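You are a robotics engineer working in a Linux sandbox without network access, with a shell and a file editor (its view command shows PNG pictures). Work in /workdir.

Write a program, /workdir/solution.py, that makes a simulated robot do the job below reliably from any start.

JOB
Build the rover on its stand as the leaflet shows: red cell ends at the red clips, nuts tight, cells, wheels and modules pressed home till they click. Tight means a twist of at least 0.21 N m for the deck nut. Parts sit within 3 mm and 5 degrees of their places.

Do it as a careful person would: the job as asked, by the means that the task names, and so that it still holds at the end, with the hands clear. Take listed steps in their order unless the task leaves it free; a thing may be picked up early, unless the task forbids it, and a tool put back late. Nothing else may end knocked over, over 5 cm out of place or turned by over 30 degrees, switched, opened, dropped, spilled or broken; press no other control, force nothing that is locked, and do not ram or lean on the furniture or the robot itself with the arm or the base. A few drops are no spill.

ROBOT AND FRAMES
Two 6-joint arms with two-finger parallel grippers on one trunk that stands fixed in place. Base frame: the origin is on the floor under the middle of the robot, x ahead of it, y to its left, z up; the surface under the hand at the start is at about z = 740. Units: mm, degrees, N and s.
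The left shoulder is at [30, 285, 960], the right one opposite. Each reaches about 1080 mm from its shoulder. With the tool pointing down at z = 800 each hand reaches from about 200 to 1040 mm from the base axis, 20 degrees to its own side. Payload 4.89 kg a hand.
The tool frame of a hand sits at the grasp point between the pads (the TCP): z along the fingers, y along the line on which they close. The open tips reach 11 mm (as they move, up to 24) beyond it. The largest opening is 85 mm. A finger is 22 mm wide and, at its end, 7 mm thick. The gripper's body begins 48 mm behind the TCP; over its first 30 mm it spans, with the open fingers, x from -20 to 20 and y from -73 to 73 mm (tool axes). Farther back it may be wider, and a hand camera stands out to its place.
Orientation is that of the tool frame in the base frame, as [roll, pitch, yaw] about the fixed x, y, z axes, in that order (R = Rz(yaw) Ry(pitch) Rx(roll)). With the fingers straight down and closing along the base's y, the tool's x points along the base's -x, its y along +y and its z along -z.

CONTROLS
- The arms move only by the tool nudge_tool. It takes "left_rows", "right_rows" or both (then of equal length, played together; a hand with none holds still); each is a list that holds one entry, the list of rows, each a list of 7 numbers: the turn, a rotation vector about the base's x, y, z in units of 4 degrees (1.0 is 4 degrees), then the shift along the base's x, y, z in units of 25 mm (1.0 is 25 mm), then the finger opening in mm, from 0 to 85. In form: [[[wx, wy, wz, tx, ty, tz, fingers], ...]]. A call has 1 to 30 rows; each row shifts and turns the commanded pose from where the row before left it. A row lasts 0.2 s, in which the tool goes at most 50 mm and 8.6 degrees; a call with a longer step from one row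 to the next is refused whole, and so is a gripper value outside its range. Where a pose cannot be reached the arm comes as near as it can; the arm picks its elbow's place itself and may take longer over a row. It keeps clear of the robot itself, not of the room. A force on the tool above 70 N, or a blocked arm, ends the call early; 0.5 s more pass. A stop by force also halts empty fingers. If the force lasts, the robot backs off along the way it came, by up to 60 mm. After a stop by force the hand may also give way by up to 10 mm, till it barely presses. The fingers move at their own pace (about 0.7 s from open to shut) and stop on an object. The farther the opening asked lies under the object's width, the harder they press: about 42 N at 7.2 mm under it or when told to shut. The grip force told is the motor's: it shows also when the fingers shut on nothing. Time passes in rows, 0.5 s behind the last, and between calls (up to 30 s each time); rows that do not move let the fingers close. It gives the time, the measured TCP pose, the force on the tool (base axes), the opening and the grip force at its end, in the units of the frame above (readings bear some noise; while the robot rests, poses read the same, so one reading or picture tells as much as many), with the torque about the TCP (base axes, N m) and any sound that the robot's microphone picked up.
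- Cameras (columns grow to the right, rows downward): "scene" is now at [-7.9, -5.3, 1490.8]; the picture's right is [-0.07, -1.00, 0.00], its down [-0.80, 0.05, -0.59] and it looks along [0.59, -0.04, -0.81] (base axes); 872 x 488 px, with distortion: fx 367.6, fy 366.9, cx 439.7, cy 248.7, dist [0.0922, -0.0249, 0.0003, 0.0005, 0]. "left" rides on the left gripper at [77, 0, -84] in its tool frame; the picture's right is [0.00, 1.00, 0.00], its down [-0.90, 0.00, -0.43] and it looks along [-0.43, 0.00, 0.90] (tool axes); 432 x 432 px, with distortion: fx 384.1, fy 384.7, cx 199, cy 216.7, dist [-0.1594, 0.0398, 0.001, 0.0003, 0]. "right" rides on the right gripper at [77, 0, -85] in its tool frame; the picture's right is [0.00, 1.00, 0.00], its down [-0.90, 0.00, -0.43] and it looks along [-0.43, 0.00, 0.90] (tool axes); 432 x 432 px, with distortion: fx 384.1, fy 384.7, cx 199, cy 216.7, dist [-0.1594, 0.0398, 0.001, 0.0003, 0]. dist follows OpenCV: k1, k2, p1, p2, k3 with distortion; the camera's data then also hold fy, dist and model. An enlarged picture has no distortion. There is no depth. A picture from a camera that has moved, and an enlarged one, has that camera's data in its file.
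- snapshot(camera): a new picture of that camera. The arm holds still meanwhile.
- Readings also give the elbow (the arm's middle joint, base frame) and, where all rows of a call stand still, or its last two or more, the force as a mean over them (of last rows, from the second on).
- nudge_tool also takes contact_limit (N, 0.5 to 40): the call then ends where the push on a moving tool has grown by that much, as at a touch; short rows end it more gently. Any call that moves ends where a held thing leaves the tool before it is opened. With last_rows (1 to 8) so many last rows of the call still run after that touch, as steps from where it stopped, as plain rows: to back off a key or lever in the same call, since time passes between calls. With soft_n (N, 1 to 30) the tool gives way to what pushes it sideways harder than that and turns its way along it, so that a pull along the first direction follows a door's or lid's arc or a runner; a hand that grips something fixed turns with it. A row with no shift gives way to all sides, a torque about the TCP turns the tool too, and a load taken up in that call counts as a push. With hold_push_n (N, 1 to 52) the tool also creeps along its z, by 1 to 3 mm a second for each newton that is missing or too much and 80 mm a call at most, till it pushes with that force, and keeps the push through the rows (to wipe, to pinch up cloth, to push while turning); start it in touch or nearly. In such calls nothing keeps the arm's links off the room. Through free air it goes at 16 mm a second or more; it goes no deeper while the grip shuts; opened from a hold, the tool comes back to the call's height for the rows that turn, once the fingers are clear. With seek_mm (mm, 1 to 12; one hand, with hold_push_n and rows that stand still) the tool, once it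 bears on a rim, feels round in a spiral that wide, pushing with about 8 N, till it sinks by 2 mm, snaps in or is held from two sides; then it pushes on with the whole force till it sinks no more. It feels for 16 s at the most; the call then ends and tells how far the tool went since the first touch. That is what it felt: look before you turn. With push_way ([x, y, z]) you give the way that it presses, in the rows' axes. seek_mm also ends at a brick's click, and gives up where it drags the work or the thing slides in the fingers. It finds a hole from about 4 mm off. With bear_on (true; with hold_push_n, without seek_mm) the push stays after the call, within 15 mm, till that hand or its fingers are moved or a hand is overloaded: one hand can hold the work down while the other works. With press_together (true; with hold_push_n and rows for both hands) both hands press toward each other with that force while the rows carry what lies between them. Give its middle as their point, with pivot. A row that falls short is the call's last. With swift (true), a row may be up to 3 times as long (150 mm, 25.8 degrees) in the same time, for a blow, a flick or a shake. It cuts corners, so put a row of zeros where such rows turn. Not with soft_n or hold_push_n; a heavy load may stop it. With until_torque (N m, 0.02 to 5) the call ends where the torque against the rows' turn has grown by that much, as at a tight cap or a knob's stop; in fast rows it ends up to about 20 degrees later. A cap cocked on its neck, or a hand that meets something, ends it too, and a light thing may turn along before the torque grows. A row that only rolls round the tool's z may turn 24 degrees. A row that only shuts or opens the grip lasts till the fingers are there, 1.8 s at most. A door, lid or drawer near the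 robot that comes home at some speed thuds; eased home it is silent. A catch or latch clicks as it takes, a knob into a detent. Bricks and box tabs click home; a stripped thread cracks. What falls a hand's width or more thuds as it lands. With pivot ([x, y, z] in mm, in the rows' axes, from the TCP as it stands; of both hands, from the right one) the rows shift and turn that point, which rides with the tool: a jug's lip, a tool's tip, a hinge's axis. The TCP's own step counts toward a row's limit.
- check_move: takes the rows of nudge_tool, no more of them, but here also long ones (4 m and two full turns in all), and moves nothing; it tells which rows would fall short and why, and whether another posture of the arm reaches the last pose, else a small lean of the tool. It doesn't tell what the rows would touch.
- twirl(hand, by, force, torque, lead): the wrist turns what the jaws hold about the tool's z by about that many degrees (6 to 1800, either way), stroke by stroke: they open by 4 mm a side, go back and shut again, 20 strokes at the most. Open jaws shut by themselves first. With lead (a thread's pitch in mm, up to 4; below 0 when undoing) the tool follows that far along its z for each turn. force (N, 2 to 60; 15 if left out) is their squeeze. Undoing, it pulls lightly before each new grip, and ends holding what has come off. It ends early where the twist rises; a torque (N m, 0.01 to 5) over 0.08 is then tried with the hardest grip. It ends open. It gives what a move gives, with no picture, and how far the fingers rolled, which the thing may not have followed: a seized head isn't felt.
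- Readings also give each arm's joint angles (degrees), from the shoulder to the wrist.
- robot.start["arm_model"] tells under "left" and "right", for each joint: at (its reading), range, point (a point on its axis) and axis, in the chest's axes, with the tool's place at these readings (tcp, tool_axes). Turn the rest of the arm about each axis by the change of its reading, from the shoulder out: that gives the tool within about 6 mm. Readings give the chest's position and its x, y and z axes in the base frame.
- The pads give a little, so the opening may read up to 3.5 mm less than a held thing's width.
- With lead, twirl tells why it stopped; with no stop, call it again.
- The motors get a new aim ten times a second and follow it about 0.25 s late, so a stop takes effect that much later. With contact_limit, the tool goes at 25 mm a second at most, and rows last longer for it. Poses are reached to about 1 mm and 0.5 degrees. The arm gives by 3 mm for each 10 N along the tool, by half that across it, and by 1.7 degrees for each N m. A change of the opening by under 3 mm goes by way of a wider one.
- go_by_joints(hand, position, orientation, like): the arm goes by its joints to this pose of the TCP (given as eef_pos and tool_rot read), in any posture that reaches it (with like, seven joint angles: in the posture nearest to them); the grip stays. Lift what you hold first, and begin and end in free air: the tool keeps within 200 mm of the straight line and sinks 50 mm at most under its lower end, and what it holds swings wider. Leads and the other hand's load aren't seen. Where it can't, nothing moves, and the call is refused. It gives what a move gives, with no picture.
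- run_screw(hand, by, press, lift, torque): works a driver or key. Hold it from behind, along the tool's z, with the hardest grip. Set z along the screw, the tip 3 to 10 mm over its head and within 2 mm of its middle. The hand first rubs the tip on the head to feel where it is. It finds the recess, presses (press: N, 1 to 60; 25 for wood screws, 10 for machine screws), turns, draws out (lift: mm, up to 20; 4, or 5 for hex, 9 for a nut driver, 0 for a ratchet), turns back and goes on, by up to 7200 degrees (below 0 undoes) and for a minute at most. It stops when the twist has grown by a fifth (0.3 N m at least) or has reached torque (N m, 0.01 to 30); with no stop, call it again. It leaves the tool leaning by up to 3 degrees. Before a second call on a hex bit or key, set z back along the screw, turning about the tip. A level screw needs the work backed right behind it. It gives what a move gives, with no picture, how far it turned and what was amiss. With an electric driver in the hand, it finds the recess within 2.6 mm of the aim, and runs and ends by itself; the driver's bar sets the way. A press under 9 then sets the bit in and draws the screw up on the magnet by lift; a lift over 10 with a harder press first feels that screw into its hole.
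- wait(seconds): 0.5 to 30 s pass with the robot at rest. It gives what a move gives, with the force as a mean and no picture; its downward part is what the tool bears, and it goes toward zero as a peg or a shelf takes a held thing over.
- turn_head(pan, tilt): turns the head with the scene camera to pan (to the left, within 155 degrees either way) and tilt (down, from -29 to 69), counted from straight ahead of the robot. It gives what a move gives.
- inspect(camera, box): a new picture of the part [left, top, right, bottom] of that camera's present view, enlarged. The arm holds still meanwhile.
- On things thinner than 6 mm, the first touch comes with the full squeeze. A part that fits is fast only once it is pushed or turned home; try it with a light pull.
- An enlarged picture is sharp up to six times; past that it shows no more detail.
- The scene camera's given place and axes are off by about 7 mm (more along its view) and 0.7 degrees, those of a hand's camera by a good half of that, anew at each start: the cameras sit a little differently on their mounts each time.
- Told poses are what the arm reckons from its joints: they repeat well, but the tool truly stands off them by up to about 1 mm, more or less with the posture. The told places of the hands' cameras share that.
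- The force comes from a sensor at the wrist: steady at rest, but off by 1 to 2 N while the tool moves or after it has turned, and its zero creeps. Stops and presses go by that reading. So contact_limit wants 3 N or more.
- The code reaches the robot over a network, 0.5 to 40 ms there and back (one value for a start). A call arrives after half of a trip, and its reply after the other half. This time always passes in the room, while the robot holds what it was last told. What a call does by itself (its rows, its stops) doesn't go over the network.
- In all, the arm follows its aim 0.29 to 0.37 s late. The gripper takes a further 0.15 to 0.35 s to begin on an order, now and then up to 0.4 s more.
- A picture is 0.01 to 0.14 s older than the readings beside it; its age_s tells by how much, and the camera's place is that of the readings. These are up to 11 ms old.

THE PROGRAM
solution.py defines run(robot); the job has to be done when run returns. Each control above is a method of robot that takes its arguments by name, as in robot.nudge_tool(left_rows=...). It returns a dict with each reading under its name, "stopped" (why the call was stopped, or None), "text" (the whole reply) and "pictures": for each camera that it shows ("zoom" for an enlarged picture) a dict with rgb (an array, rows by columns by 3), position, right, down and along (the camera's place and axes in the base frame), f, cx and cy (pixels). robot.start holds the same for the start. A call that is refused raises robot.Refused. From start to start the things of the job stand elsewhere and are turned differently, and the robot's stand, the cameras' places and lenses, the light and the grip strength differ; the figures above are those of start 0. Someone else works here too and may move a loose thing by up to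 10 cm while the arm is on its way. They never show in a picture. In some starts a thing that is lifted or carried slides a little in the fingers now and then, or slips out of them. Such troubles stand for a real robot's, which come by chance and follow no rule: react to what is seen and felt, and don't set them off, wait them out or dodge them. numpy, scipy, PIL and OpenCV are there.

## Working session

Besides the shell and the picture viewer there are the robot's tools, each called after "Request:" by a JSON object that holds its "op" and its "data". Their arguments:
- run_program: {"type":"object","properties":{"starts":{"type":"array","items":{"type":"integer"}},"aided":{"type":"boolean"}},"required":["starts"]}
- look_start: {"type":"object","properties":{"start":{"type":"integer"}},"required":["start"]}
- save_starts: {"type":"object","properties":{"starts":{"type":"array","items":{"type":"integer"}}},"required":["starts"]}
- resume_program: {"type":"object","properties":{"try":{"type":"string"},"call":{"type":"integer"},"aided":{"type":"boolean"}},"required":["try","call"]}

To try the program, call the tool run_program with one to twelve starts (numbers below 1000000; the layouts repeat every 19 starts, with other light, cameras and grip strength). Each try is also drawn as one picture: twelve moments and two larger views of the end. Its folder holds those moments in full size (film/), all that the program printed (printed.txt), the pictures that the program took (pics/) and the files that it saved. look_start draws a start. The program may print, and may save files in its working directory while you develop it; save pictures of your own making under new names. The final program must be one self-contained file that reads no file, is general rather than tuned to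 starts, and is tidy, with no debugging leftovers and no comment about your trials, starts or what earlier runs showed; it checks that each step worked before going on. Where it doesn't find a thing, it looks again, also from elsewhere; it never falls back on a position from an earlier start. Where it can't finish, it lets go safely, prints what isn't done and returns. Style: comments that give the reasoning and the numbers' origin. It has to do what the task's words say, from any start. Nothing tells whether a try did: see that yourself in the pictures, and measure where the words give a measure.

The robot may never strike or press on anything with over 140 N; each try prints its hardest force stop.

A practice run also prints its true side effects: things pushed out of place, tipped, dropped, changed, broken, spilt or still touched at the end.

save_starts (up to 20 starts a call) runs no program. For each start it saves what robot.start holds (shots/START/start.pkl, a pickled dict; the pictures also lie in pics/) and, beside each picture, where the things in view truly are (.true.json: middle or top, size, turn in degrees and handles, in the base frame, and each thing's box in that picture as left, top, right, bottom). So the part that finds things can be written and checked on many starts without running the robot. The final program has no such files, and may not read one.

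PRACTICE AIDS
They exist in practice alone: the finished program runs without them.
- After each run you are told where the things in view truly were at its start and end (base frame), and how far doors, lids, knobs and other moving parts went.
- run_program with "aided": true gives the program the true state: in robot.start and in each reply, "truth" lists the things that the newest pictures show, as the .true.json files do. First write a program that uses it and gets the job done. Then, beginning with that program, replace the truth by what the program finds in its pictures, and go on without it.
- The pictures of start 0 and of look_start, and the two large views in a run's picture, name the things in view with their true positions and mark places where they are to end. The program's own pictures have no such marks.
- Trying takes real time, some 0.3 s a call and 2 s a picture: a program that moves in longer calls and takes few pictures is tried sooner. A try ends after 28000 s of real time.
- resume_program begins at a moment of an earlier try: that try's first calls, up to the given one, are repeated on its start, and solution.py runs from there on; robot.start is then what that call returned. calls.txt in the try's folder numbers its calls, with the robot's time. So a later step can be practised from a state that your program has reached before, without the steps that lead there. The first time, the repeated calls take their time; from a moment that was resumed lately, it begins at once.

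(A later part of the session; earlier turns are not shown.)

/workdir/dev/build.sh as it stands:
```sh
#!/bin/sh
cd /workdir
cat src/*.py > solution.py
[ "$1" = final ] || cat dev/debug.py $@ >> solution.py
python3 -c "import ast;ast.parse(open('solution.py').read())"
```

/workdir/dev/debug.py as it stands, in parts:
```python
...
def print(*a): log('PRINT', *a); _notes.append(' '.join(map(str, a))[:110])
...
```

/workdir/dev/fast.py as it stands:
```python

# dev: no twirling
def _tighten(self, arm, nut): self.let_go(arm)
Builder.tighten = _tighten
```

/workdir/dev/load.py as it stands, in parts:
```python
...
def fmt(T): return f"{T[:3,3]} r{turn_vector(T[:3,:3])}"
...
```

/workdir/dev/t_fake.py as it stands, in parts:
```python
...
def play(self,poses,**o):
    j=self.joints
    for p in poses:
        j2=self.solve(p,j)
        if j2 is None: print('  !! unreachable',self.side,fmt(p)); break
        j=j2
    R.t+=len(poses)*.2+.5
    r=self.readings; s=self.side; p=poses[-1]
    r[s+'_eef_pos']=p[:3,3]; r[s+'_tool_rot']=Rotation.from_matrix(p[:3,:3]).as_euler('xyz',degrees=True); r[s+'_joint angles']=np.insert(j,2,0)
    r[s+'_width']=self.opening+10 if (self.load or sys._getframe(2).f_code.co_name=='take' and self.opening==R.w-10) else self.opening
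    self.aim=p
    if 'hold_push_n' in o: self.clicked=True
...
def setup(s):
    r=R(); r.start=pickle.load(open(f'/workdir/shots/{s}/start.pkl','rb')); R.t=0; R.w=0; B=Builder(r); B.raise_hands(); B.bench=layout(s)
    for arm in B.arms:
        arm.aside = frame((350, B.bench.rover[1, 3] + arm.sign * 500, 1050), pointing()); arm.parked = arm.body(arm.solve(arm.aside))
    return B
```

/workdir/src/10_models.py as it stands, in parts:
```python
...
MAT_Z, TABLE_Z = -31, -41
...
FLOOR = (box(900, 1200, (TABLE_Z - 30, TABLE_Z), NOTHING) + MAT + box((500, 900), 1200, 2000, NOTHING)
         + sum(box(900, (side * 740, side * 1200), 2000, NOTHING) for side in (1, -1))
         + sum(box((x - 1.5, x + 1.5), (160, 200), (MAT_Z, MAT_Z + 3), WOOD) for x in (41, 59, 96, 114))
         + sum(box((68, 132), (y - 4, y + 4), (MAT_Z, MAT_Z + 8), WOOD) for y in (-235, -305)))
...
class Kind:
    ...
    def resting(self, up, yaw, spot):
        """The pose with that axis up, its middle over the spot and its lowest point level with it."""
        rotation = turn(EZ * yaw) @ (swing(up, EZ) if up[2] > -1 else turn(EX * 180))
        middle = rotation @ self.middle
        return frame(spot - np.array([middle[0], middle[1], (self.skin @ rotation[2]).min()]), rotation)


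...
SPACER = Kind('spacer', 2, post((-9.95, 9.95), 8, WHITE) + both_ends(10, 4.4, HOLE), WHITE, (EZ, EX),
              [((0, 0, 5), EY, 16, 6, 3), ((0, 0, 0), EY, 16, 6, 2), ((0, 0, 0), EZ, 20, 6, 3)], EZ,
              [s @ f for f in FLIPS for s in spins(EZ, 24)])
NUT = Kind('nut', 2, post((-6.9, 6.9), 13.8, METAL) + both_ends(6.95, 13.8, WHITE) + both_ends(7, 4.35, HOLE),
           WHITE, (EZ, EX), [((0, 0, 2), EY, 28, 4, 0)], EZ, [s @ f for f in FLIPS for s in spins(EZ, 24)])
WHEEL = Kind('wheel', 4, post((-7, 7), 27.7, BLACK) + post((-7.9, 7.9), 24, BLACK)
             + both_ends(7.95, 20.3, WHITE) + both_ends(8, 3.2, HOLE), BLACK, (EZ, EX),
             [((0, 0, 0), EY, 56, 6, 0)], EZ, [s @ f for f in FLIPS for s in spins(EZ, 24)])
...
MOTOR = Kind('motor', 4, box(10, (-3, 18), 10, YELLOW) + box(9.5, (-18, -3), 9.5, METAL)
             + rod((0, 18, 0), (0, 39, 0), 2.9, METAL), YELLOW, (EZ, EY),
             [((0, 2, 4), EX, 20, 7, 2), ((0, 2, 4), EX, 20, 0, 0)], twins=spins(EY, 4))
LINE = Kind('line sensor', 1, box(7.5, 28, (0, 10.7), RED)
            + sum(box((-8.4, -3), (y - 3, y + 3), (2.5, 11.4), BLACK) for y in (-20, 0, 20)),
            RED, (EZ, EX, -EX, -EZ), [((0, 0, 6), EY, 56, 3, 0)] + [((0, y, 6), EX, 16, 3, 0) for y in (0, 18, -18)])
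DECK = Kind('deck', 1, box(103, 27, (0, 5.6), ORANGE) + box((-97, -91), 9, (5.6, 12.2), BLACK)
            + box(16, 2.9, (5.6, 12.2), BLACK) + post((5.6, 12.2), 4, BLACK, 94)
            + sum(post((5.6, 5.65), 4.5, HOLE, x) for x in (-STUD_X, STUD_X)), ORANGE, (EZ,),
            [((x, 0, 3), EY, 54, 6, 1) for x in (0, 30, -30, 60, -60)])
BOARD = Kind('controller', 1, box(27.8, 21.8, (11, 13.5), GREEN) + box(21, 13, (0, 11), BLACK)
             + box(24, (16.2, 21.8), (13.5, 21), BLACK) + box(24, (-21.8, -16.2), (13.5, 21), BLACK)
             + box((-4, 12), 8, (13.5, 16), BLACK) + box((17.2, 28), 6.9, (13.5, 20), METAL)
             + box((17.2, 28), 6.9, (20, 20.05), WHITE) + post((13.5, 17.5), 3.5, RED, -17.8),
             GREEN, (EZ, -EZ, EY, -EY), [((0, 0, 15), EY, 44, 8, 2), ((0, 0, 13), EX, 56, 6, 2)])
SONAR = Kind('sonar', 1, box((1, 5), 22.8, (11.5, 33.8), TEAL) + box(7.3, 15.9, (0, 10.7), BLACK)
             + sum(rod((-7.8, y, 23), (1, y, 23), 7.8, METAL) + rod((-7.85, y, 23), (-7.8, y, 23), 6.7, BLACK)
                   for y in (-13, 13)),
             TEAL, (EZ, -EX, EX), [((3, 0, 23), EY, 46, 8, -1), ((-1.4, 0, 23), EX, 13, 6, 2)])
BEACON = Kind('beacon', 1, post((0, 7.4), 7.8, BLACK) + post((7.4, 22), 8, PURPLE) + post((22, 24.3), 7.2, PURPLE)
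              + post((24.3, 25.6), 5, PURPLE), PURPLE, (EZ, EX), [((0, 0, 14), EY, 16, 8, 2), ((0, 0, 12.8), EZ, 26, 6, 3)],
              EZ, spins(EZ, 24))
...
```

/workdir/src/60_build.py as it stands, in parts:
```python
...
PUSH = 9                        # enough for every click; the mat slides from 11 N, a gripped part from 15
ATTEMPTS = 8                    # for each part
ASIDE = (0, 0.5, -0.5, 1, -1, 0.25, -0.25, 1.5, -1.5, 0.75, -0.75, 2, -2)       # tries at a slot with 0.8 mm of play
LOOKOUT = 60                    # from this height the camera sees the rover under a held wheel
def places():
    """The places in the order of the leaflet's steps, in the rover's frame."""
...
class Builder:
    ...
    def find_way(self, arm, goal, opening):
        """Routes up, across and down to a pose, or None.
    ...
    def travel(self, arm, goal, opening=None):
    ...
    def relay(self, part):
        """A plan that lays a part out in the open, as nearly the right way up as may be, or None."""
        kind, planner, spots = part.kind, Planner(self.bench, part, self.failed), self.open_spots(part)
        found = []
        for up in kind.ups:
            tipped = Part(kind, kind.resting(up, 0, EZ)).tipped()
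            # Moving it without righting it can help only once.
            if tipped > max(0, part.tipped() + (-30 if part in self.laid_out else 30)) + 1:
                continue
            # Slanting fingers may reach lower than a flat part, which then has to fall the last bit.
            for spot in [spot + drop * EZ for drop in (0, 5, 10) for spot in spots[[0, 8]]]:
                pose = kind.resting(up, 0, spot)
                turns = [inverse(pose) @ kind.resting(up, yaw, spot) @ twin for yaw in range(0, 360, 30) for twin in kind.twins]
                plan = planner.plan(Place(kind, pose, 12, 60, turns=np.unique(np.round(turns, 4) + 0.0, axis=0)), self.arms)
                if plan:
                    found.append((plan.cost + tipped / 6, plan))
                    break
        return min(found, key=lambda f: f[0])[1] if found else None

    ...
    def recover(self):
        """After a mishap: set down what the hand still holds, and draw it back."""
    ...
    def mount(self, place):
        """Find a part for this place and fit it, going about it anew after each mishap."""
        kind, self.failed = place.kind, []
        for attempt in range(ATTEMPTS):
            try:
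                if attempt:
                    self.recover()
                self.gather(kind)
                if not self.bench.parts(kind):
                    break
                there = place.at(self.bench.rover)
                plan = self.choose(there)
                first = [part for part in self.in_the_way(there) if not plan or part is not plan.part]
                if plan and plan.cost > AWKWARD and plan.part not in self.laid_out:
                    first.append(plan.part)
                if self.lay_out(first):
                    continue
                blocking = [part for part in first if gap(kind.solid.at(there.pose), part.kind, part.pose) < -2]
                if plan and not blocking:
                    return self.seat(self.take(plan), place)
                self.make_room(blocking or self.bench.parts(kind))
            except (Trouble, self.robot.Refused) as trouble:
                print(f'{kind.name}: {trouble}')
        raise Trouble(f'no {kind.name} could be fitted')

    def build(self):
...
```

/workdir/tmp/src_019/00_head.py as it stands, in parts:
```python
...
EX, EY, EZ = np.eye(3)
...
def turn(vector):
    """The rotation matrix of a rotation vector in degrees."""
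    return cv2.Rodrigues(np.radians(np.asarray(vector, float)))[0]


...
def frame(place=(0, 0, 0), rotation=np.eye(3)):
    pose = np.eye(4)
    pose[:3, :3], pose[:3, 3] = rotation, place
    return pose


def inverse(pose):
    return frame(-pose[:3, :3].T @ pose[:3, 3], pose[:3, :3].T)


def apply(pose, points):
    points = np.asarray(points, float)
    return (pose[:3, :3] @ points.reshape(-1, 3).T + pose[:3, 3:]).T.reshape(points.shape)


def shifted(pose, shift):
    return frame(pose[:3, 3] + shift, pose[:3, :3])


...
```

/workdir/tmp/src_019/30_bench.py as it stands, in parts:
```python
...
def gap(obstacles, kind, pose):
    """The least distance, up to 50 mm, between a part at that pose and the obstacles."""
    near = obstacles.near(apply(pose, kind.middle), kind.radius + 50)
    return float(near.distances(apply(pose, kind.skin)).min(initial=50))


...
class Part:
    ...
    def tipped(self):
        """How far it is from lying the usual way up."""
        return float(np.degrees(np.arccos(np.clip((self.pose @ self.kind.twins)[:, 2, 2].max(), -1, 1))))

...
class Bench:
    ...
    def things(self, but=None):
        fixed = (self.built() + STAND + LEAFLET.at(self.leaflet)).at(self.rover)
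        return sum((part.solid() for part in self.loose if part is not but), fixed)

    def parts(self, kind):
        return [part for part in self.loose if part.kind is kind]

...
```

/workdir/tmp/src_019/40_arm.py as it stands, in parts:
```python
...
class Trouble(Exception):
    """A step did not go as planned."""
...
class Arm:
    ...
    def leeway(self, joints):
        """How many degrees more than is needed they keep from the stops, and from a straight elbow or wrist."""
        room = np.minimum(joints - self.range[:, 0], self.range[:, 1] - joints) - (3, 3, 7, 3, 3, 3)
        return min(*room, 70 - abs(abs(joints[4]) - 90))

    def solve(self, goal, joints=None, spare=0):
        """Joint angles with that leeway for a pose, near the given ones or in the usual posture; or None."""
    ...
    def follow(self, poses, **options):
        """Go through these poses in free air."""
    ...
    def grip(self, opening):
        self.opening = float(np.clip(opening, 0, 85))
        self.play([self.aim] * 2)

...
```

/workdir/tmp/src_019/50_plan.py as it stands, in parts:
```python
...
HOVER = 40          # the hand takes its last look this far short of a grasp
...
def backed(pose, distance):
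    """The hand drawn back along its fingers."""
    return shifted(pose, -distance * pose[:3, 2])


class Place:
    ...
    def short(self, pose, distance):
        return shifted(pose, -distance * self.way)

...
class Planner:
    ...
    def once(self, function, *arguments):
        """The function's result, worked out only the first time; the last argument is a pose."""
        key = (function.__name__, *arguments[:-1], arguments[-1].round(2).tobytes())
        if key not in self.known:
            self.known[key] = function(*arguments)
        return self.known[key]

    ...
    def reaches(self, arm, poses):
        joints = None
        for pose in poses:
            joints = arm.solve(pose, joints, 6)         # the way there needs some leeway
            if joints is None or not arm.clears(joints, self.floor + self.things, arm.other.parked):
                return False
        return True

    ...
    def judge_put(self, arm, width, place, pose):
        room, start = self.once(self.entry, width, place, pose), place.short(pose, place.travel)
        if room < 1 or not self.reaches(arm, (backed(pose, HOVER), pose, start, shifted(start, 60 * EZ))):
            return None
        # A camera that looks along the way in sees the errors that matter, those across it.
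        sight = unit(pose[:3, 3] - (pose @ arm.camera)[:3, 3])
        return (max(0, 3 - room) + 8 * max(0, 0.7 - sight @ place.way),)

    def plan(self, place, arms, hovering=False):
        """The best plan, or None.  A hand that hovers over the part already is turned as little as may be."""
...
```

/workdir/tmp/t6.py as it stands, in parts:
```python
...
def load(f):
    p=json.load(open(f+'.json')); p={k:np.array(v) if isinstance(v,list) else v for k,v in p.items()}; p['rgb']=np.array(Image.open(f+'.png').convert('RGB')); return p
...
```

```bash
cd /workdir; cat > tmp/t_ups2.py <<'EOF'
import sys, io, contextlib
args=sys.argv[1:]; sys.argv=['x']; __name__='lib'
exec(open('/workdir/dev/t_fake.py').read())
V=True
rng=np.random.default_rng(int(args[0]))
CASES=[(LINE,EX),(LINE,-EX),(LINE,-EZ),(SONAR,EX),(SONAR,-EX),(BEACON,EX),(NUT,EX),(BOARD,-EZ),(BOARD,EY),(SPACER,EX)]
for rep in range(int(args[1])):
    for kind,up in CASES:
        s=int(rng.choice([0,1,3,4,5,6,8,9,10,11,12,14,17]))
        B=setup(s); P=places(); k=[i for i,p in enumerate(P) if p.kind is kind][0]
        B.bench.fitted=[Part(p.kind,p.pose) for p in P[:k]]
        for p in B.bench.fitted+[Part(kind,None)]:
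            q=B.bench.parts(p.kind)
            if q: B.bench.loose.remove(q[0])
        if kind in (NUT,SPACER): B.bench.loose=[p for p in B.bench.loose if p.kind is not kind]
        while True:
            at=np.array([rng.uniform(-180,140),rng.uniform(-260,260),MAT_Z]); yaw=rng.uniform(0,360)
            pose=kind.resting(up,yaw,B.bench.rover[:3,3]+at)
            if gap(B.bench.things(),kind,pose)>3 and gap(FLOOR.at(B.bench.rover),kind,pose)>-0.5: break
        g=gap(B.bench.things(),kind,pose)
        B.bench.loose.append(Part(kind,pose)); t=time.time(); out=io.StringIO()
        with contextlib.redirect_stdout(out):
            try: B.mount(P[k]); ok=True
            except Trouble as e: ok=False
        print('OK  ' if ok else 'FAIL',kind.name,up,'start',s,at.round(),round(yaw),'gap %.0f'%g,'relays',out.getvalue().count('RELAY'),'%.0fs'%(time.time()-t),flush=True)
        if not ok: print(''.join(sorted(set(out.getvalue().splitlines(True)))),end='')
EOF
export OMP_NUM_THREADS=1; (timeout 420 python3 tmp/t_ups2.py 1 3 > tmp/a.txt 2>&1 &) ; timeout 420 python3 tmp/t_ups2.py 2 3 > tmp/b.txt 2>&1; sleep 15; cat tmp/a.txt tmp/b.txt | cut -c1-150
```

```text
OK   line sensor [1. 0. 0.] start 8 [  72. -102.  -31.] 163 gap 21 relays 1 6s
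OK   line sensor [-1. -0. -0.] start 8 [ 16. 217. -31.] 14 gap 28 relays 2 4s
OK   line sensor [-0. -0. -1.] start 11 [ 93.  48. -31.] 94 gap 9 relays 3 8s
FAIL sonar [1. 0. 0.] start 8 [  61. -183.  -31.] 295 gap 50 relays 1 8s
  !! unreachable left [587.83 -60.92 797.9 ] r[  -0. -120.   -0.]
  !! unreachable left [610.93 -60.92 811.23] r[  -0. -120.   -0.]
  !! unreachable left [616.7  -60.92 814.56] r[  -0. -120.   -0.]
  !! unreachable left [645.57 -60.92 831.23] r[  -0. -120.   -0.]
  !! unreachable left [651.34 -60.92 834.56] r[  -0. -120.   -0.]
  !! unreachable left [680.21 -60.92 851.23] r[  -0. -120.   -0.]
  !! unreachable left [685.98 -60.92 854.56] r[  -0. -120.   -0.]
  !! unreachable left [714.85 -60.92 871.23] r[  -0. -120.   -0.]
  sonar RELAY cost 17.9 left w46 o62 lean 30/60 yaw -65/0 slide [0. 0. 0.] at [  61. -183.  -23.] tip 90
  sonar cost 4.5 left w46 o62 lean 0/0 yaw 0/0 slide [0. 0. 0.] at [ -60. -160.  -14.] tip 0
  sonar cost 4.6 right w46 o62 lean 0/0 yaw 0/0 slide [0. 0. 0.] at [ -60. -160.  -14.] tip 0
  sonar cost 5.7 left w46 o62 lean 0/0 yaw 180/180 slide [0. 0. 0.] at [ -60. -160.  -14.] tip 0
  sonar cost 5.8 right w46 o62 lean 0/0 yaw 180/180 slide [0. 0. 0.] at [ -60. -160.  -14.] tip 0
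  sonar cost 6.6 left w13 o29 lean 0/0 yaw -90/-90 slide [0. 0. 0.] at [ -60. -160.  -14.] tip 0
  sonar cost 6.6 left w13 o29 lean 0/0 yaw 90/90 slide [0. 0. 0.] at [ -60. -160.  -14.] tip 0
  sonar cost 6.7 right w13 o29 lean 0/0 yaw 90/90 slide [0. 0. 0.] at [ -60. -160.  -14.] tip 0
sonar: there is no free way for the left arm
OK   sonar [-1. -0. -0.] start 0 [  72. -160.  -31.] 289 gap 50 relays 1 3s
OK   beacon [1. 0. 0.] start 10 [ 50. 174. -31.] 101 gap 50 relays 2 4s
OK   nut [1. 0. 0.] start 8 [ 25. 159. -31.] 347 gap 50 relays 1 3s
OK   controller [-0. -0. -1.] start 3 [103.  83. -31.] 88 gap 3 relays 3 7s
OK   controller [0. 1. 0.] start 10 [-112.  172.  -31.] 23 gap 50 relays 2 4s
OK   spacer [1. 0. 0.] start 11 [-79.  99. -31.] 64 gap 23 relays 0 4s
OK   line sensor [1. 0. 0.] start 9 [-178. -124.  -31.] 152 gap 29 relays 1 2s
OK   line sensor [-1. -0. -0.] start 6 [-146.   69.  -31.] 137 gap 17 relays 2 4s
OK   line sensor [-0. -0. -1.] start 0 [ 89. 118. -31.] 131 gap 42 relays 2 4s
OK   sonar [1. 0. 0.] start 11 [-115. -112.  -31.] 113 gap 28 relays 1 3s
OK   sonar [-1. -0. -0.] start 11 [  5. 245. -31.] 279 gap 50 relays 1 3s
OK   beacon [1. 0. 0.] start 5 [ 73. 135. -31.] 215 gap 49 relays 2 4s
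FAIL nut [1. 0. 0.] start 5 [ -24. -149.  -31.] 48 gap 50 relays 2 10s
  !! unreachable left [ 527.65 -222.8   800.21] r[  15.69 -119.19    9.06]
  !! unreachable left [ 544.38 -218.31  810.21] r[  15.69 -119.19    9.06]
  !! unreachable left [ 549.96 -216.82  813.54] r[  15.69 -119.19    9.06]
  !! unreachable left [ 577.85 -209.35  830.21] r[  15.69 -119.19    9.06]
  !! unreachable left [ 583.42 -207.85  833.54] r[  15.69 -119.19    9.06]
  !! unreachable left [ 611.31 -200.38  850.21] r[  15.69 -119.19    9.06]
  !! unreachable left [ 618.   -198.59  854.21] r[  15.69 -119.19    9.06]
  !! unreachable left [ 644.77 -191.42  870.2 ] r[  15.69 -119.19    9.06]
  nut RELAY cost 18.6 left w28 o44 lean 30/60 yaw 180/15 slide [0. 0. 0.] at [-120. -120.  -17.] tip 90
  nut RELAY cost 3.7 right w28 o44 lean 0/0 yaw 48/0 slide [0. 0. 0.] at [ -24. -149.  -17.] tip 90
  nut cost 3.6 right w28 o44 lean 0/0 yaw 0/0 slide [0. 0. 0.] at [ -20. -140.  -24.] tip 0
  nut cost 3.7 right w28 o44 lean 0/0 yaw -30/0 slide [0. 0. 0.] at [ -20. -140.  -24.] tip 0
  nut cost 3.8 right w28 o44 lean 0/0 yaw -60/0 slide [0. 0. 0.] at [ -20. -140.  -24.] tip 0
  nut cost 3.9 right w28 o44 lean 0/0 yaw -90/0 slide [0. 0. 0.] at [ -20. -140.  -24.] tip 0
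  nut cost 3.9 right w28 o44 lean 0/0 yaw 75/0 slide [0. 0. 0.] at [ -20. -140.  -24.] tip 0
  nut cost 4.0 right w28 o44 lean 0/0 yaw 105/0 slide [0. 0. 0.] at [ -20. -140.  -24.] tip 0
nut: there is no free way for the left arm
OK   controller [-0. -0. -1.] start 14 [-18. 148. -31.] 106 gap 47 relays 2 4s
OK   controller [0. 1. 0.] start 14 [ -12. -182.  -31.] 347 gap 46 relays 1 2s
OK   spacer [1. 0. 0.] start 11 [ -51. -106.  -31.] 305 gap 24 relays 1 12s
OK   line sensor [1. 0. 0.] start 12 [  55. -162.  -31.] 141 gap 16 relays 1 2s
OK   line sensor [-1. -0. -0.] start 1 [-13. -99. -31.] 142 gap 13 relays 3 13s
OK   line sensor [-0. -0. -1.] start 11 [-65.  74. -31.] 137 gap 15 relays 3 9s
OK   sonar [1. 0. 0.] start 17 [ 140. -124.  -31.] 306 gap 43 relays 2 4s
OK   sonar [-1. -0. -0.] start 3 [  70. -129.  -31.] 27 gap 31 relays 2 5s
FAIL beacon [1. 0. 0.] start 9 [128.  21. -31.] 279 gap 18 relays 1 9s
  beacon RELAY cost 7.1 left w26 o42 lean 0/0 yaw -171/0 slide [0. 0. 0.] at [128.  21. -23.] tip 90
beacon: there is no way to grasp the beacon
FAIL nut [1. 0. 0.] start 0 [ 125. -180.  -31.] 184 gap 50 relays 1 8s
  !! unreachable right [ 711.5  -162.76  814.57] r[ -15.69 -119.19   -9.06]
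  !! unreachable right [ 739.38 -170.23  831.23] r[ -15.69 -119.19   -9.06]
  !! unreachable right [ 744.96 -171.72  834.57] r[ -15.69 -119.19   -9.06]
  !! unreachable right [ 772.84 -179.19  851.23] r[ -15.69 -119.19   -9.06]
  !! unreachable right [ 779.54 -180.99  855.23] r[ -15.69 -119.19   -9.06]
  !! unreachable right [ 806.31 -188.16  871.23] r[ -15.69 -119.19   -9.06]
  nut RELAY cost 18.0 right w28 o44 lean 30/60 yaw 4/-15 slide [0. 0. 0.] at [ 125. -180.  -17.] tip 90
  nut cost 4.2 right w28 o44 lean 0/0 yaw -30/0 slide [0. 0. 0.] at [  40. -140.  -24.] tip 0
  nut cost 4.2 right w28 o44 lean 0/0 yaw 0/0 slide [0. 0. 0.] at [  40. -140.  -24.] tip 0
  nut cost 4.2 right w28 o44 lean 0/0 yaw 30/0 slide [0. 0. 0.] at [  40. -140.  -24.] tip 0
  nut cost 4.4 right w28 o44 lean 0/0 yaw -60/0 slide [0. 0. 0.] at [  40. -140.  -24.] tip 0
  nut cost 4.4 right w28 o44 lean 0/0 yaw 60/0 slide [0. 0. 0.] at [  40. -140.  -24.] tip 0
  nut cost 4.5 right w28 o44 lean 0/0 yaw -90/0 slide [0. 0. 0.] at [  40. -140.  -24.] tip 0
  nut cost 4.5 right w28 o44 lean 0/0 yaw 90/0 slide [0. 0. 0.] at [  40. -140.  -24.] tip 0
nut: there is no free way for the right arm
OK   controller [-0. -0. -1.] start 8 [126. 236. -31.] 287 gap 50 relays 2 6s
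OK   controller [0. 1. 0.] start 5 [ 90. 228. -31.] 8 gap 50 relays 2 6s
OK   spacer [1. 0. 0.] start 10 [ -88. -209.  -31.] 267 gap 8 relays 1 9s
OK   line sensor [1. 0. 0.] start 12 [  -0. -182.  -31.] 156 gap 10 relays 2 6s
OK   line sensor [-1. -0. -0.] start 4 [130.  95. -31.] 141 gap 27 relays 1 3s
OK   line sensor [-0. -0. -1.] start 0 [-29. 101. -31.] 39 gap 13 relays 3 7s
OK   sonar [1. 0. 0.] start 3 [-147. -155.  -31.] 318 gap 50 relays 1 2s
FAIL sonar [-1. -0. -0.] start 8 [  85. -203.  -31.] 21 gap 50 relays 0 14s
sonar: there is no way to grasp the sonar
OK   beacon [1. 0. 0.] start 10 [134. -28. -31.] 115 gap 6 relays 1 5s
FAIL nut [1. 0. 0.] start 4 [-55. -70. -31.] 188 gap 5 relays 0 30s
nut: there is no way to grasp the nut
OK   controller [-0. -0. -1.] start 0 [-89. 213. -31.] 346 gap 50 relays 2 4s
FAIL controller [0. 1. 0.] start 4 [-160. -164.  -31.] 164 gap 50 relays 1 9s
  !! unreachable right [554.63 109.6  819.84] r[  -0. -120.   -0.]
  !! unreachable right [577.72 109.6  833.17] r[  -0. -120.   -0.]
  !! unreachable right [583.49 109.6  836.51] r[  -0. -120.   -0.]
  !! unreachable right [612.36 109.6  853.17] r[  -0. -120.   -0.]
  !! unreachable right [618.14 109.6  856.51] r[  -0. -120.   -0.]
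  !! unreachable right [647.   109.6  873.17] r[  -0. -120.   -0.]
  controller RELAY cost 19.1 right w56 o72 lean 30/60 yaw -106/0 slide [0. 0. 0.] at [-160. -164.   -9.] tip 90
  controller cost 4.4 left w44 o60 lean 0/0 yaw -90/0 slide [0. 0. 0.] at [-120.  160.  -20.] tip 0
  controller cost 4.7 right w44 o60 lean 0/0 yaw -90/0 slide [0. 0. 0.] at [-120.  160.  -20.] tip 0
  controller cost 5.0 left w44 o60 lean 0/0 yaw 90/-180 slide [0. 0. 0.] at [-120.  160.  -20.] tip 0
  controller cost 5.3 right w44 o60 lean 0/0 yaw 90/-180 slide [0. 0. 0.] at [-120.  160.  -20.] tip 0
  controller cost 5.9 left w56 o72 lean 0/0 yaw 0/90 slide [0. 0. 0.] at [-120.  160.  -20.] tip 0
  controller cost 6.2 right w56 o72 lean 0/0 yaw 0/90 slide [0. 0. 0.] at [-120.  160.  -20.] tip 0
  controller cost 6.5 left w56 o72 lean 0/0 yaw 180/-90 slide [0. 0. 0.] at [-120.  160.  -20.] tip 0
controller: there is no free way for the right arm
OK   spacer [1. 0. 0.] start 0 [ 77. 168. -31.] 197 gap 9 relays 1 8s
OK   line sensor [1. 0. 0.] start 9 [ 122. -133.  -31.] 231 gap 17 relays 2 5s
OK   line sensor [-1. -0. -0.] start 12 [-65. 103. -31.] 31 gap 5 relays 2 6s
OK   line sensor [-0. -0. -1.] start 11 [ 105. -135.  -31.] 55 gap 12 relays 2 5s
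FAIL sonar [1. 0. 0.] start 8 [ 47. 124. -31.] 350 gap 29 relays 1 9s
  !! unreachable left [643.15 -61.01 817.1 ] r[  -0. -135.   -0.]
  !! unreachable left [657.29 -61.01 831.25] r[  -0. -135.   -0.]
  !! unreachable left [662.   -61.01 835.96] r[  -0. -135.   -0.]
  !! unreachable left [685.57 -61.01 859.53] r[  -0. -135.   -0.]
  !! unreachable left [690.29 -61.01 864.24] r[  -0. -135.   -0.]
  !! unreachable left [713.86 -61.01 887.82] r[  -0. -135.   -0.]
  sonar RELAY cost 15.5 left w46 o62 lean 45/45 yaw -10/0 slide [0. 0. 0.] at [ 47. 124. -23.] tip 90
  sonar cost 4.7 left w46 o62 lean 0/0 yaw 0/0 slide [0. 0. 0.] at [  -0. -160.  -14.] tip 0
  sonar cost 4.9 right w46 o62 lean 0/0 yaw 0/0 slide [0. 0. 0.] at [  -0. -160.  -14.] tip 0
  sonar cost 5.9 left w46 o62 lean 0/0 yaw 180/180 slide [0. 0. 0.] at [  -0. -160.  -14.] tip 0
  sonar cost 6.1 right w46 o62 lean 0/0 yaw 180/180 slide [0. 0. 0.] at [  -0. -160.  -14.] tip 0
  sonar cost 6.8 left w13 o29 lean 0/0 yaw -90/-90 slide [0. 0. 0.] at [  -0. -160.  -14.] tip 0
  sonar cost 6.8 left w13 o29 lean 0/0 yaw 90/90 slide [0. 0. 0.] at [  -0. -160.  -14.] tip 0
  sonar cost 7.0 right w13 o29 lean 0/0 yaw 90/90 slide [0. 0. 0.] at [  -0. -160.  -14.] tip 0
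sonar: there is no free way for the left arm
OK   sonar [-1. -0. -0.] start 12 [ 28. 235. -31.] 55 gap 50 relays 1 4s
OK   beacon [1. 0. 0.] start 4 [112. 123. -31.] 318 gap 49 relays 2 6s
OK   nut [1. 0. 0.] start 12 [ 128. -253.  -31.] 284 gap 50 relays 2 3s
OK   controller [-0. -0. -1.] start 1 [ 53. 212. -31.] 97 gap 50 relays 2 4s
OK   controller [0. 1. 0.] start 4 [-104. -220.  -31.] 268 gap 50 relays 2 5s
OK   spacer [1. 0. 0.] start 11 [-166.  104.  -31.] 102 gap 23 relays 1 13s
OK   line sensor [1. 0. 0.] start 3 [ 105. -133.  -31.] 169 gap 6 relays 3 10s
FAIL line sensor [-1. -0. -0.] start 8 [ 35. 121. -31.] 95 gap 50 relays 1 13s
  !! unreachable left [748.68 436.06 800.61] r[  31.29 -116.78   18.07]
  !! unreachable left [758.68 441.84 807.27] r[  31.29 -116.78   18.07]
  !! unreachable left [763.68 444.73 810.61] r[  31.29 -116.78   18.07]
  !! unreachable left [788.68 459.16 827.27] r[  31.29 -116.78   18.07]
  !! unreachable left [794.68 462.62 831.27] r[  31.29 -116.78   18.07]
  !! unreachable left [818.68 476.48 847.27] r[  31.29 -116.78   18.07]
  !! unreachable left [824.68 479.94 851.27] r[  31.29 -116.78   18.07]
  !! unreachable left [848.68 493.8  867.27] r[  31.29 -116.78   18.07]
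  line sensor RELAY cost 17.5 left w56 o72 lean 30/60 yaw -85/30 slide [0. 0. 0.] at [ 35. 121. -23.] tip 90
  line sensor cost 10.9 left w16 o32 lean 0/0 yaw -60/90 slide [0. 0. 0.] at [100. 300. -23.] tip 0
  line sensor cost 4.7 left w56 o72 lean 0/0 yaw -150/0 slide [0. 0. 0.] at [100. 300. -23.] tip 0
  line sensor cost 4.8 left w56 o72 lean 0/0 yaw 30/180 slide [0. 0. 0.] at [100. 300. -23.] tip 0
  line sensor cost 6.9 left w16 o32 lean 0/0 yaw -60/90 slide [0. 0. 0.] at [100. 300. -23.] tip 0
  line sensor cost 7.2 left w16 o32 lean 0/0 yaw 120/-90 slide [0. 0. 0.] at [100. 300. -23.] tip 0
  line sensor cost 8.7 left w56 o72 lean 0/0 yaw -150/0 slide [0. 0. 0.] at [100. 300. -23.] tip 0
  line sensor cost 8.8 left w56 o72 lean 0/0 yaw 30/180 slide [0. 0. 0.] at [100. 300. -23.] tip 0
line sensor: there is no free way for the left arm
FAIL line sensor [-0. -0. -1.] start 1 [106. 237. -31.] 61 gap 50 relays 8 12s
  !! unreachable left [769.95 269.89 817.13] r[  -0. -135.   -0.]
  !! unreachable left [779.38 269.89 826.56] r[  -0. -135.   -0.]
  !! unreachable left [784.1  269.89 831.27] r[  -0. -135.   -0.]
  !! unreachable left [807.67 269.89 854.84] r[  -0. -135.   -0.]
  !! unreachable left [812.38 269.89 859.56] r[  -0. -135.   -0.]
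  !! unreachable left [835.95 269.89 883.13] r[  -0. -135.   -0.]
  line sensor RELAY cost 18.7 left w56 o72 lean 45/45 yaw -119/0 slide [0. 0. 0.] at [106. 237. -25.] tip 180
  line sensor RELAY cost 18.9 left w56 o72 lean 30/60 yaw 0/60 slide [0. 0. 0.] at [ 20. 320. -21.] tip 90
  line sensor RELAY cost 22.9 left w56 o72 lean 30/60 yaw 0/60 slide [0. 0. 0.] at [ 20. 320. -21.] tip 90
  line sensor RELAY cost 26.9 left w56 o72 lean 30/60 yaw 0/60 slide [0. 0. 0.] at [ 20. 320. -21.] tip 90
  line sensor RELAY cost 30.9 left w56 o72 lean 30/60 yaw 0/60 slide [0. 0. 0.] at [ 20. 320. -21.] tip 90
  line sensor RELAY cost 34.9 left w56 o72 lean 30/60 yaw 0/60 slide [0. 0. 0.] at [ 20. 320. -21.] tip 90
  line sensor RELAY cost 38.9 left w56 o72 lean 30/60 yaw 0/60 slide [0. 0. 0.] at [ 20. 320. -21.] tip 90
  line sensor RELAY cost 42.9 left w56 o72 lean 30/60 yaw 0/60 slide [0. 0. 0.] at [ 20. 320. -21.] tip 90
line sensor: there is no free way for the left arm
OK   sonar [1. 0. 0.] start 0 [136. 241. -31.] 356 gap 50 relays 1 3s
OK   sonar [-1. -0. -0.] start 5 [-159. -172.  -31.] 129 gap 50 relays 2 5s
OK   beacon [1. 0. 0.] start 4 [-152. -182.  -31.] 16 gap 50 relays 2 5s
OK   nut [1. 0. 0.] start 17 [ -22. -133.  -31.] 189 gap 50 relays 1 3s
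OK   controller [-0. -0. -1.] start 10 [-82. 168. -31.] 165 gap 50 relays 2 4s
OK   controller [0. 1. 0.] start 10 [ -46. -121.  -31.] 264 gap 20 relays 2 7s
OK   spacer [1. 0. 0.] start 4 [-161. -110.  -31.] 116 gap 20 relays 0 5s
```

```bash
cd /workdir; python3 - <<'EOF'
def sub(f, a, b):
    s = open(f).read(); assert s.count(a) == 1, (f, a, s.count(a)); open(f, 'w').write(s.replace(a, b))
f = 'src/60_build.py'
sub(f, """        found = []
        for up in kind.ups:""", """        found, moves = [], self.laid_out.count(part)
        for up in kind.ups:""")
sub(f, """            # Moving it without righting it can help only once.
            if tipped > max(0, part.tipped() + (-30 if part in self.laid_out else 30)) + 1:""",
"""            # Moving it without righting it may bring it into reach, but counts for less each time.
            if tipped > max(0, part.tipped() + (30 if moves < 3 else -30)) + 1:""")
sub(f, "found.append((plan.cost + tipped / 6, plan))", "found.append((plan.cost + (1 + moves) * tipped / 6, plan))")
sub(f, "ATTEMPTS = 8                    #", "ATTEMPTS = 10                   #")
sub(f, """        kind, self.failed = place.kind, []
        for attempt in range(ATTEMPTS):
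            try:
                if attempt:
                    self.recover()
""", """        kind, mishap, self.failed = place.kind, False, []
        for _ in range(ATTEMPTS):
            try:
                if mishap:
                    self.recover()
                    mishap = False
""")
sub(f, """                print(f'{kind.name}: {trouble}')
""", """                print(f'{kind.name}: {trouble}')
                mishap = True
""")
sub('dev/t_fake.py', """        j2=self.solve(p,j)
""", """        j2=self.solve(p,j,-3)
""")
EOF
export OMP_NUM_THREADS=1; (timeout 420 python3 tmp/t_ups2.py 1 3 > tmp/a.txt 2>&1 &) ; timeout 420 python3 tmp/t_ups2.py 2 3 > tmp/b.txt 2>&1; sleep 15; cat tmp/a.txt tmp/b.txt | grep -c ^OK;  cat tmp/a.txt tmp/b.txt | grep -v ^OK | cut -c1-150
```

```text
57
FAIL sonar [1. 0. 0.] start 8 [  61. -183.  -31.] 295 gap 50 relays 1 14s
  !! unreachable left [587.83 -60.92 797.9 ] r[  -0. -120.   -0.]
  !! unreachable left [610.93 -60.92 811.23] r[  -0. -120.   -0.]
  !! unreachable left [616.7  -60.92 814.56] r[  -0. -120.   -0.]
  !! unreachable left [645.57 -60.92 831.23] r[  -0. -120.   -0.]
  !! unreachable left [651.34 -60.92 834.56] r[  -0. -120.   -0.]
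  !! unreachable left [680.21 -60.92 851.23] r[  -0. -120.   -0.]
  !! unreachable left [685.98 -60.92 854.56] r[  -0. -120.   -0.]
  !! unreachable left [714.85 -60.92 871.23] r[  -0. -120.   -0.]
  sonar RELAY cost 17.9 left w46 o62 lean 30/60 yaw -65/0 slide [0. 0. 0.] at [  61. -183.  -23.] tip 90
  sonar cost 4.5 left w46 o62 lean 0/0 yaw 0/0 slide [0. 0. 0.] at [ -60. -160.  -14.] tip 0
  sonar cost 4.6 right w46 o62 lean 0/0 yaw 0/0 slide [0. 0. 0.] at [ -60. -160.  -14.] tip 0
  sonar cost 5.7 left w46 o62 lean 0/0 yaw 180/180 slide [0. 0. 0.] at [ -60. -160.  -14.] tip 0
  sonar cost 5.8 right w46 o62 lean 0/0 yaw 180/180 slide [0. 0. 0.] at [ -60. -160.  -14.] tip 0
  sonar cost 6.6 left w13 o29 lean 0/0 yaw -90/-90 slide [0. 0. 0.] at [ -60. -160.  -14.] tip 0
  sonar cost 6.6 left w13 o29 lean 0/0 yaw 90/90 slide [0. 0. 0.] at [ -60. -160.  -14.] tip 0
  sonar cost 6.7 right w13 o29 lean 0/0 yaw -90/-90 slide [0. 0. 0.] at [ -60. -160.  -14.] tip 0
  sonar cost 6.7 right w13 o29 lean 0/0 yaw 90/90 slide [0. 0. 0.] at [ -60. -160.  -14.] tip 0
  sonar cost 8.5 left w46 o62 lean 0/0 yaw 0/0 slide [0. 0. 0.] at [ -60. -160.  -14.] tip 0
sonar: there is no free way for the left arm
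FAIL sonar [-1. -0. -0.] start 8 [  85. -203.  -31.] 21 gap 50 relays 0 21s
sonar: there is no way to grasp the sonar
FAIL nut [1. 0. 0.] start 4 [-55. -70. -31.] 188 gap 5 relays 0 47s
nut: there is no way to grasp the nut
```

```bash
cd /workdir; cat > tmp/t_one.py <<'EOF'
import sys
sys.argv=['x']; __name__='lib'
exec(open('/workdir/dev/t_fake.py').read())
B=setup(8); a=B.arms[0]
print(a.range.T)
o=B.bench.rover[:3,3]; print(o)
for back in (-14,0,10,20,30,40,50):
    p=frame((587.83-8*0.866*4,-60.92,797.9-8*.5*4),turn((0,-120,0))); p=backed(p,back)
    j=a.solve(p,None,-50); print(back,p[:3,3],j, j is not None and a.leeway(j))
V=True
kind=SONAR; P=places(); k=[i for i,p in enumerate(P) if p.kind is kind][0]
B.bench.fitted=[Part(p.kind,p.pose) for p in P[:k]]; B.bench.loose=[Part(kind,kind.resting(EX,295,o+(61,-183,MAT_Z)))]
_lay=Builder.lay
def lay(s,arm,pose):
    print('put',fmt(pose),'fresh',arm.solve(backed(pose,HOVER),None,-50)); s.travel(arm, shifted(pose, 14 * EZ)); print('there',arm.joints); _lay(s,arm,pose); print('after',arm.joints)
Builder.lay=lay
try: B.mount(P[k])
except Trouble: pass
EOF
OMP_NUM_THREADS=1 python3 tmp/t_one.py | head -30
```

```text
[[-170.  -95.    2.  -66. -170. -175.]
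 [ 170.  112.  164.  273.  170.  175.]]
[583.96  98.95 780.5 ]
-14 [547.99 -60.92 774.9 ] [25.48 72.62 33.19 48.42 68.13 13.4 ] 24.190354724694522
0 [560.12 -60.92 781.9 ] [25.12 74.79 27.62 44.95 68.43 13.19] 18.62075205541127
10 [568.78 -60.92 786.9 ] [24.88 76.72 22.89 42.09 68.64 13.05] 13.892349519393214
20 [577.44 -60.92 791.9 ] [24.63 79.46 16.47 38.36 68.84 12.91] 7.47296063982191
30 [586.1  -60.92 796.9 ] [24.39 83.98  6.34 32.71 69.04 12.78] -2.6588002031944518
40 [594.76 -60.92 801.9 ] None False
50 [603.42 -60.92 806.9 ] None False
  sonar RELAY cost 17.9 left w46 o62 lean 30/60 yaw -65/0 slide [0. 0. 0.] at [  61. -183.  -23.] tip 90
put [541.65 -60.92 774.23] r[  -0. -120.   -0.] fresh [24.67 78.89 17.3  38.62 68.81 12.93]
there [25.66 70.42 35.71 48.78 67.97 13.51]
after [24.67 79.04 17.42 38.9  68.81 12.93]
  sonar cost 4.5 left w46 o62 lean 0/0 yaw 0/0 slide [0. 0. 0.] at [ -60. -160.  -14.] tip 0
sonar: there is no free way for the left arm
  !! unreachable left [587.83 -60.92 797.9 ] r[  -0. -120.   -0.]
  sonar cost 4.6 right w46 o62 lean 0/0 yaw 0/0 slide [0. 0. 0.] at [ -60. -160.  -14.] tip 0
sonar: there is no free way for the left arm
  !! unreachable left [610.93 -60.92 811.23] r[  -0. -120.   -0.]
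  !! unreachable left [610.93 -60.92 811.23] r[  -0. -120.   -0.]
  !! unreachable left [616.7  -60.92 814.56] r[  -0. -120.   -0.]
  sonar cost 5.7 left w46 o62 lean 0/0 yaw 180/180 slide [0. 0. 0.] at [ -60. -160.  -14.] tip 0
sonar: there is no free way for the left arm
  !! unreachable left [645.57 -60.92 831.23] r[  -0. -120.   -0.]
  !! unreachable left [645.57 -60.92 831.23] r[  -0. -120.   -0.]
  !! unreachable left [651.34 -60.92 834.56] r[  -0. -120.   -0.]
  sonar cost 5.8 right w46 o62 lean 0/0 yaw 180/180 slide [0. 0. 0.] at [ -60. -160.  -14.] tip 0
sonar: there is no free way for the left arm
  !! unreachable left [680.21 -60.92 851.23] r[  -0. -120.   -0.]
```

```bash
cd /workdir; python3 - <<'EOF'
def sub(f, a, b):
    s = open(f).read(); assert s.count(a) == 1, (f, a, s.count(a)); open(f, 'w').write(s.replace(a, b))
sub('src/50_plan.py', """        room, start = self.once(self.entry, width, place, pose), place.short(pose, place.travel)
        if room < 1 or not self.reaches(arm, (backed(pose, HOVER), pose, start, shifted(start, 60 * EZ))):
""", """        room, start, end = self.once(self.entry, width, place, pose), place.short(pose, place.travel), backed(pose, HOVER)
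        # The hand comes from above, and afterwards it has to get up again.
        if room < 1 or not self.reaches(arm, (shifted(start, 60 * EZ), start, pose, end, shifted(end, 90 * EZ))):
""")
EOF
cat > dev/drops.py <<'EOF'

# dev: staged drops, and go on after a failure
ATTEMPTS = 8
_seat, _staged, _rng = Builder.seat, set(), []
def _dropping(self, plan, place):
    if not _rng: _rng.append(np.random.default_rng(int(abs(self.bench.rover[1, 3]) * 1000)))
    rng, kind, arm = _rng[0], place.kind, plan.arm
    share = {SONAR: 1, LINE: 1, WHEEL: 0.2, MOTOR: 0.45, DECK: 0.5, BOARD: 0.5, BEACON: 0.5}.get(kind, 0.35)
    first = id(place) not in _staged; _staged.add(id(place))
    if first and rng.random() < share:
        legs = self.find_way(arm, shifted(plan.place.short(plan.put, place.travel), EZ * LOOKOUT * (kind is WHEEL)), None)
        if legs:
            poses, mode = sum(legs, []), rng.random()
            tip = kind in (SONAR, LINE) and rng.random() < 0.7
            n = len(legs[0]) if tip else len(poses) if mode < 0.4 else int(rng.integers(max(1, len(poses) // 3), len(poses)))
            arm.follow(poses[:n])
            if tip:
                for a in rng.permutation([55, -55]):
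                    goal = frame(arm.pose[:3, 3] + 10 * EZ, arm.pose[:3, :3] @ turn(EY * a))
                    if self.find_way(arm, goal, None):
                        self.travel(arm, goal); break
            at = apply(inverse(self.bench.rover), apply(arm.pose @ arm.load.pose, kind.middle)).round()
            opening = arm.opening; arm.grip(arm.width + 9); arm.grip(opening)
            raise Trouble(f'STAGED DROP at {at} {"tipped" * tip}')
    return _seat(self, plan, place)
Builder.seat = _dropping
_mount, _fails = Builder.mount, []
def _going_on(self, place):
    try: _mount(self, place)
    except Trouble as e:
        print('FAILED', e); _fails.append(place.kind.name)
        if place.kind in (SPACER, DECK, MOTOR) or len(_fails) > 1: raise
        self.recover()
Builder.mount = _going_on
EOF
export OMP_NUM_THREADS=1; (timeout 540 python3 dev/t_fake.py 0 1 2 3 4 5 6 7 8 > tmp/a.txt 2>&1 &) ; timeout 540 python3 dev/t_fake.py 9 10 11 12 13 14 15 16 17 18 > tmp/b.txt 2>&1; sleep 5; cat tmp/a.txt tmp/b.txt | grep -v "fitted at\|nut: twist\|wheel cost" | cut -c1-150
```

```text
start 0
  deck RELAY cost 8.3 right w54 o70 lean 3/0 yaw -84/0 slide [0. 0. 0.] at [ 112. -167.  -17.] tip 3
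  beacon RELAY cost 3.9 right w16 o32 lean 0/0 yaw 0/0 slide [0. 0. 0.] at [-44. -92. -19.] tip 0
The rover is built.
  sim 584s cpu 31s
start 1
  controller RELAY cost 6.3 left w44 o60 lean 0/0 yaw -67/0 slide [8. 8. 2.] at [ 86.  91. -20.] tip 0
The rover is built.
  sim 553s cpu 26s
start 2
  controller RELAY cost 5.6 right w56 o72 lean 0/0 yaw -85/0 slide [0. 0. 0.] at [-66.  85. -21.] tip 0
  beacon RELAY cost 5.6 right w16 o32 lean 15/15 yaw 0/0 slide [0. 0. 0.] at [-226. -306.  -29.] tip 0
The rover is built.
  sim 550s cpu 58s
start 3
The rover is built.
  sim 514s cpu 50s
start 4
The rover is built.
  sim 516s cpu 24s
start 5
  sonar RELAY cost 3.7 right w46 o62 lean 0/0 yaw 59/0 slide [0. 0. 0.] at [-97.  92. -15.] tip 0
The rover is built.
  sim 525s cpu 27s
start 6
The rover is built.
  sim 502s cpu 24s
start 7
  controller RELAY cost 7.9 left w44 o60 lean 15/15 yaw 55/0 slide [ 0. 12.  2.] at [ 65.  84. -21.] tip 0
  sonar RELAY cost 4.0 left w46 o62 lean 0/0 yaw 56/0 slide [0. 0. 0.] at [-68.  92. -15.] tip 0
  beacon RELAY cost 4.0 right w16 o32 lean 0/0 yaw 0/0 slide [0. 0. 0.] at [ -90. -103.  -18.] tip 0
The rover is built.
  sim 575s cpu 29s
start 8
  controller RELAY cost 4.9 left w56 o72 lean 0/0 yaw -62/0 slide [0. 0. 0.] at [-98.  86. -21.] tip 0
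  beacon RELAY cost 4.7 left w16 o32 lean 0/0 yaw -60/0 slide [0. 0. 0.] at [ 25. -83. -18.] tip 0
The rover is built.
  sim 554s cpu 26s
start 9
  cell RELAY cost 18.7 left w65 o81 lean 45/0 yaw -179/0 slide [0. 0. 0.] at [173. 185. -33.] tip 2
  line sensor RELAY cost 20.4 right w56 o72 lean 39/45 yaw 13/-30 slide [0. 0. 0.] at [ 176. -266.  -31.] tip 84
The rover is built.
  sim 579s cpu 32s
start 10
  beacon RELAY cost 3.7 right w16 o32 lean 14/15 yaw -30/0 slide [0. 0. 0.] at [-190. -214.  -19.] tip 2
  sonar cost 14.8 right w13 o19 lean 1/0 yaw -41/90 slide [0. 0. 0.] at [130.   9. -14.] tip 1
The rover is built.
  sim 522s cpu 39s
start 11
  cell RELAY cost 10.3 left w65 o81 lean 0/0 yaw 84/0 slide [0. 0. 0.] at [ 79.  74. -22.] tip 0
The rover is built.
  sim 538s cpu 36s
start 12
  sonar RELAY cost 5.1 right w46 o62 lean 0/0 yaw -85/0 slide [0. 0. 0.] at [ 19. 106. -14.] tip 0
  nut RELAY cost 4.8 right w28 o44 lean 0/0 yaw 0/0 slide [0. 0. 0.] at [ 33. -98. -24.] tip 0
The rover is built.
  sim 564s cpu 31s
start 13
  controller RELAY cost 5.7 left w44 o60 lean 0/0 yaw 60/0 slide [0. 0. 0.] at [ 99.  90. -21.] tip 0
  sonar RELAY cost 5.7 left w13 o29 lean 0/0 yaw -53/0 slide [0. 0. 0.] at [-45.  97. -14.] tip 0
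  beacon RELAY cost 3.3 right w16 o32 lean 0/0 yaw 0/0 slide [0. 0. 0.] at [-114.  -86.  -18.] tip 0
The rover is built.
  sim 574s cpu 31s
start 14
  spacer RELAY cost 4.9 left w16 o32 lean 15/15 yaw -5/0 slide [0. 0. 0.] at [-220.  289.  -34.] tip 90
The rover is built.
  sim 536s cpu 30s
start 15
  nut RELAY cost 3.7 right w28 o44 lean 0/0 yaw 75/0 slide [0. 0. 0.] at [-77. -77. -24.] tip 0
The rover is built.
  sim 532s cpu 26s
start 16
  controller RELAY cost 5.3 left w44 o60 lean 0/0 yaw -86/0 slide [0. 0. 0.] at [101.  89. -20.] tip 0
  nut RELAY cost 5.3 right w28 o44 lean 0/0 yaw -30/0 slide [0. 0. 0.] at [ 20. -97. -24.] tip 0
The rover is built.
  sim 563s cpu 26s
start 17
  spacer RELAY cost 5.9 left w16 o32 lean 15/15 yaw -3/0 slide [0. 0. 0.] at [-219.  377.  -35.] tip 90
  nut RELAY cost 4.7 left w28 o44 lean 0/0 yaw -60/0 slide [0. 0. 0.] at [ 31. -85. -24.] tip 0
  sonar RELAY cost 17.4 right w46 o62 lean 45/45 yaw -4/-150 slide [0. 0. 0.] at [-237.   63.  -35.] tip 90
The rover is built.
  sim 606s cpu 35s
start 18
  cell RELAY cost 10.1 left w65 o81 lean 0/0 yaw 88/0 slide [0. 0. 0.] at [ 75.  76. -22.] tip 0
The rover is built.
  sim 538s cpu 29s
```

```bash
cd /workdir; cmp solution.py tmp/final_019.py && echo "solution = final_019"; diff -r tmp/src_019 src; ls runs | tail -5
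```

```text
solution = final_019
diff -r tmp/src_019/10_models.py src/10_models.py
110c110
<              TEAL, (EZ, -EX, EX), [((3, 0, 23), EY, 46, 8, 2), ((-1.4, 0, 23), EX, 13, 6, 2)])
---
>              TEAL, (EZ, -EX, EX), [((3, 0, 23), EY, 46, 8, -1), ((-1.4, 0, 23), EX, 13, 6, 2)])
diff -r tmp/src_019/50_plan.py src/50_plan.py
180,181c180,182
<         room, start = self.once(self.entry, width, place, pose), place.short(pose, place.travel)
<         if room < 1 or not self.reaches(arm, (backed(pose, HOVER), pose, start, shifted(start, 60 * EZ))):
---
>         room, start, end = self.once(self.entry, width, place, pose), place.short(pose, place.travel), backed(pose, HOVER)
>         # The hand comes from above, and afterwards it has to get up again.
>         if room < 1 or not self.reaches(arm, (shifted(start, 60 * EZ), start, pose, end, shifted(end, 90 * EZ))):
diff -r tmp/src_019/60_build.py src/60_build.py
8c8
< ATTEMPTS = 8                    # for each part
---
> ATTEMPTS = 10                   # for each part
281c281
<         found = []
---
>         found, moves = [], self.laid_out.count(part)
284,285c284,285
<             # Moving it without righting it can help only once.
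<             if tipped > max(0, part.tipped() + (-30 if part in self.laid_out else 30)) + 1:
---
>             # Moving it without righting it may bring it into reach, but counts for less each time.
>             if tipped > max(0, part.tipped() + (30 if moves < 3 else -30)) + 1:
287c287,288
<             for spot in spots[[0, 8]]:
---
>             # Slanting fingers may reach lower than a flat part, which then has to fall the last bit.
>             for spot in [spot + drop * EZ for drop in (0, 5, 10) for spot in spots[[0, 8]]]:
292c293
<                     found.append((plan.cost + tipped / 6, plan))
---
>                     found.append((plan.cost + (1 + moves) * tipped / 6, plan))
489c490
<             arm.opening = arm.width
---
>             arm.grip(max(arm.width, 28 + PLAY))         # not every kind of stop leaves the fingers open
565,566c566,567
<         kind, self.failed = place.kind, []
<         for attempt in range(ATTEMPTS):
---
>         kind, mishap, self.failed = place.kind, False, []
>         for _ in range(ATTEMPTS):
568c569
<                 if attempt:
---
>                 if mishap:
569a571
>                     mishap = False
585a588
>                 mishap = True
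020_start135
021_start135
022_start135
023_start135
024_start135
```

```bash
cd /workdir; sh dev/build.sh dev/fast.py dev/drops.py; wc -l solution.py
```

```text
2137 solution.py
```

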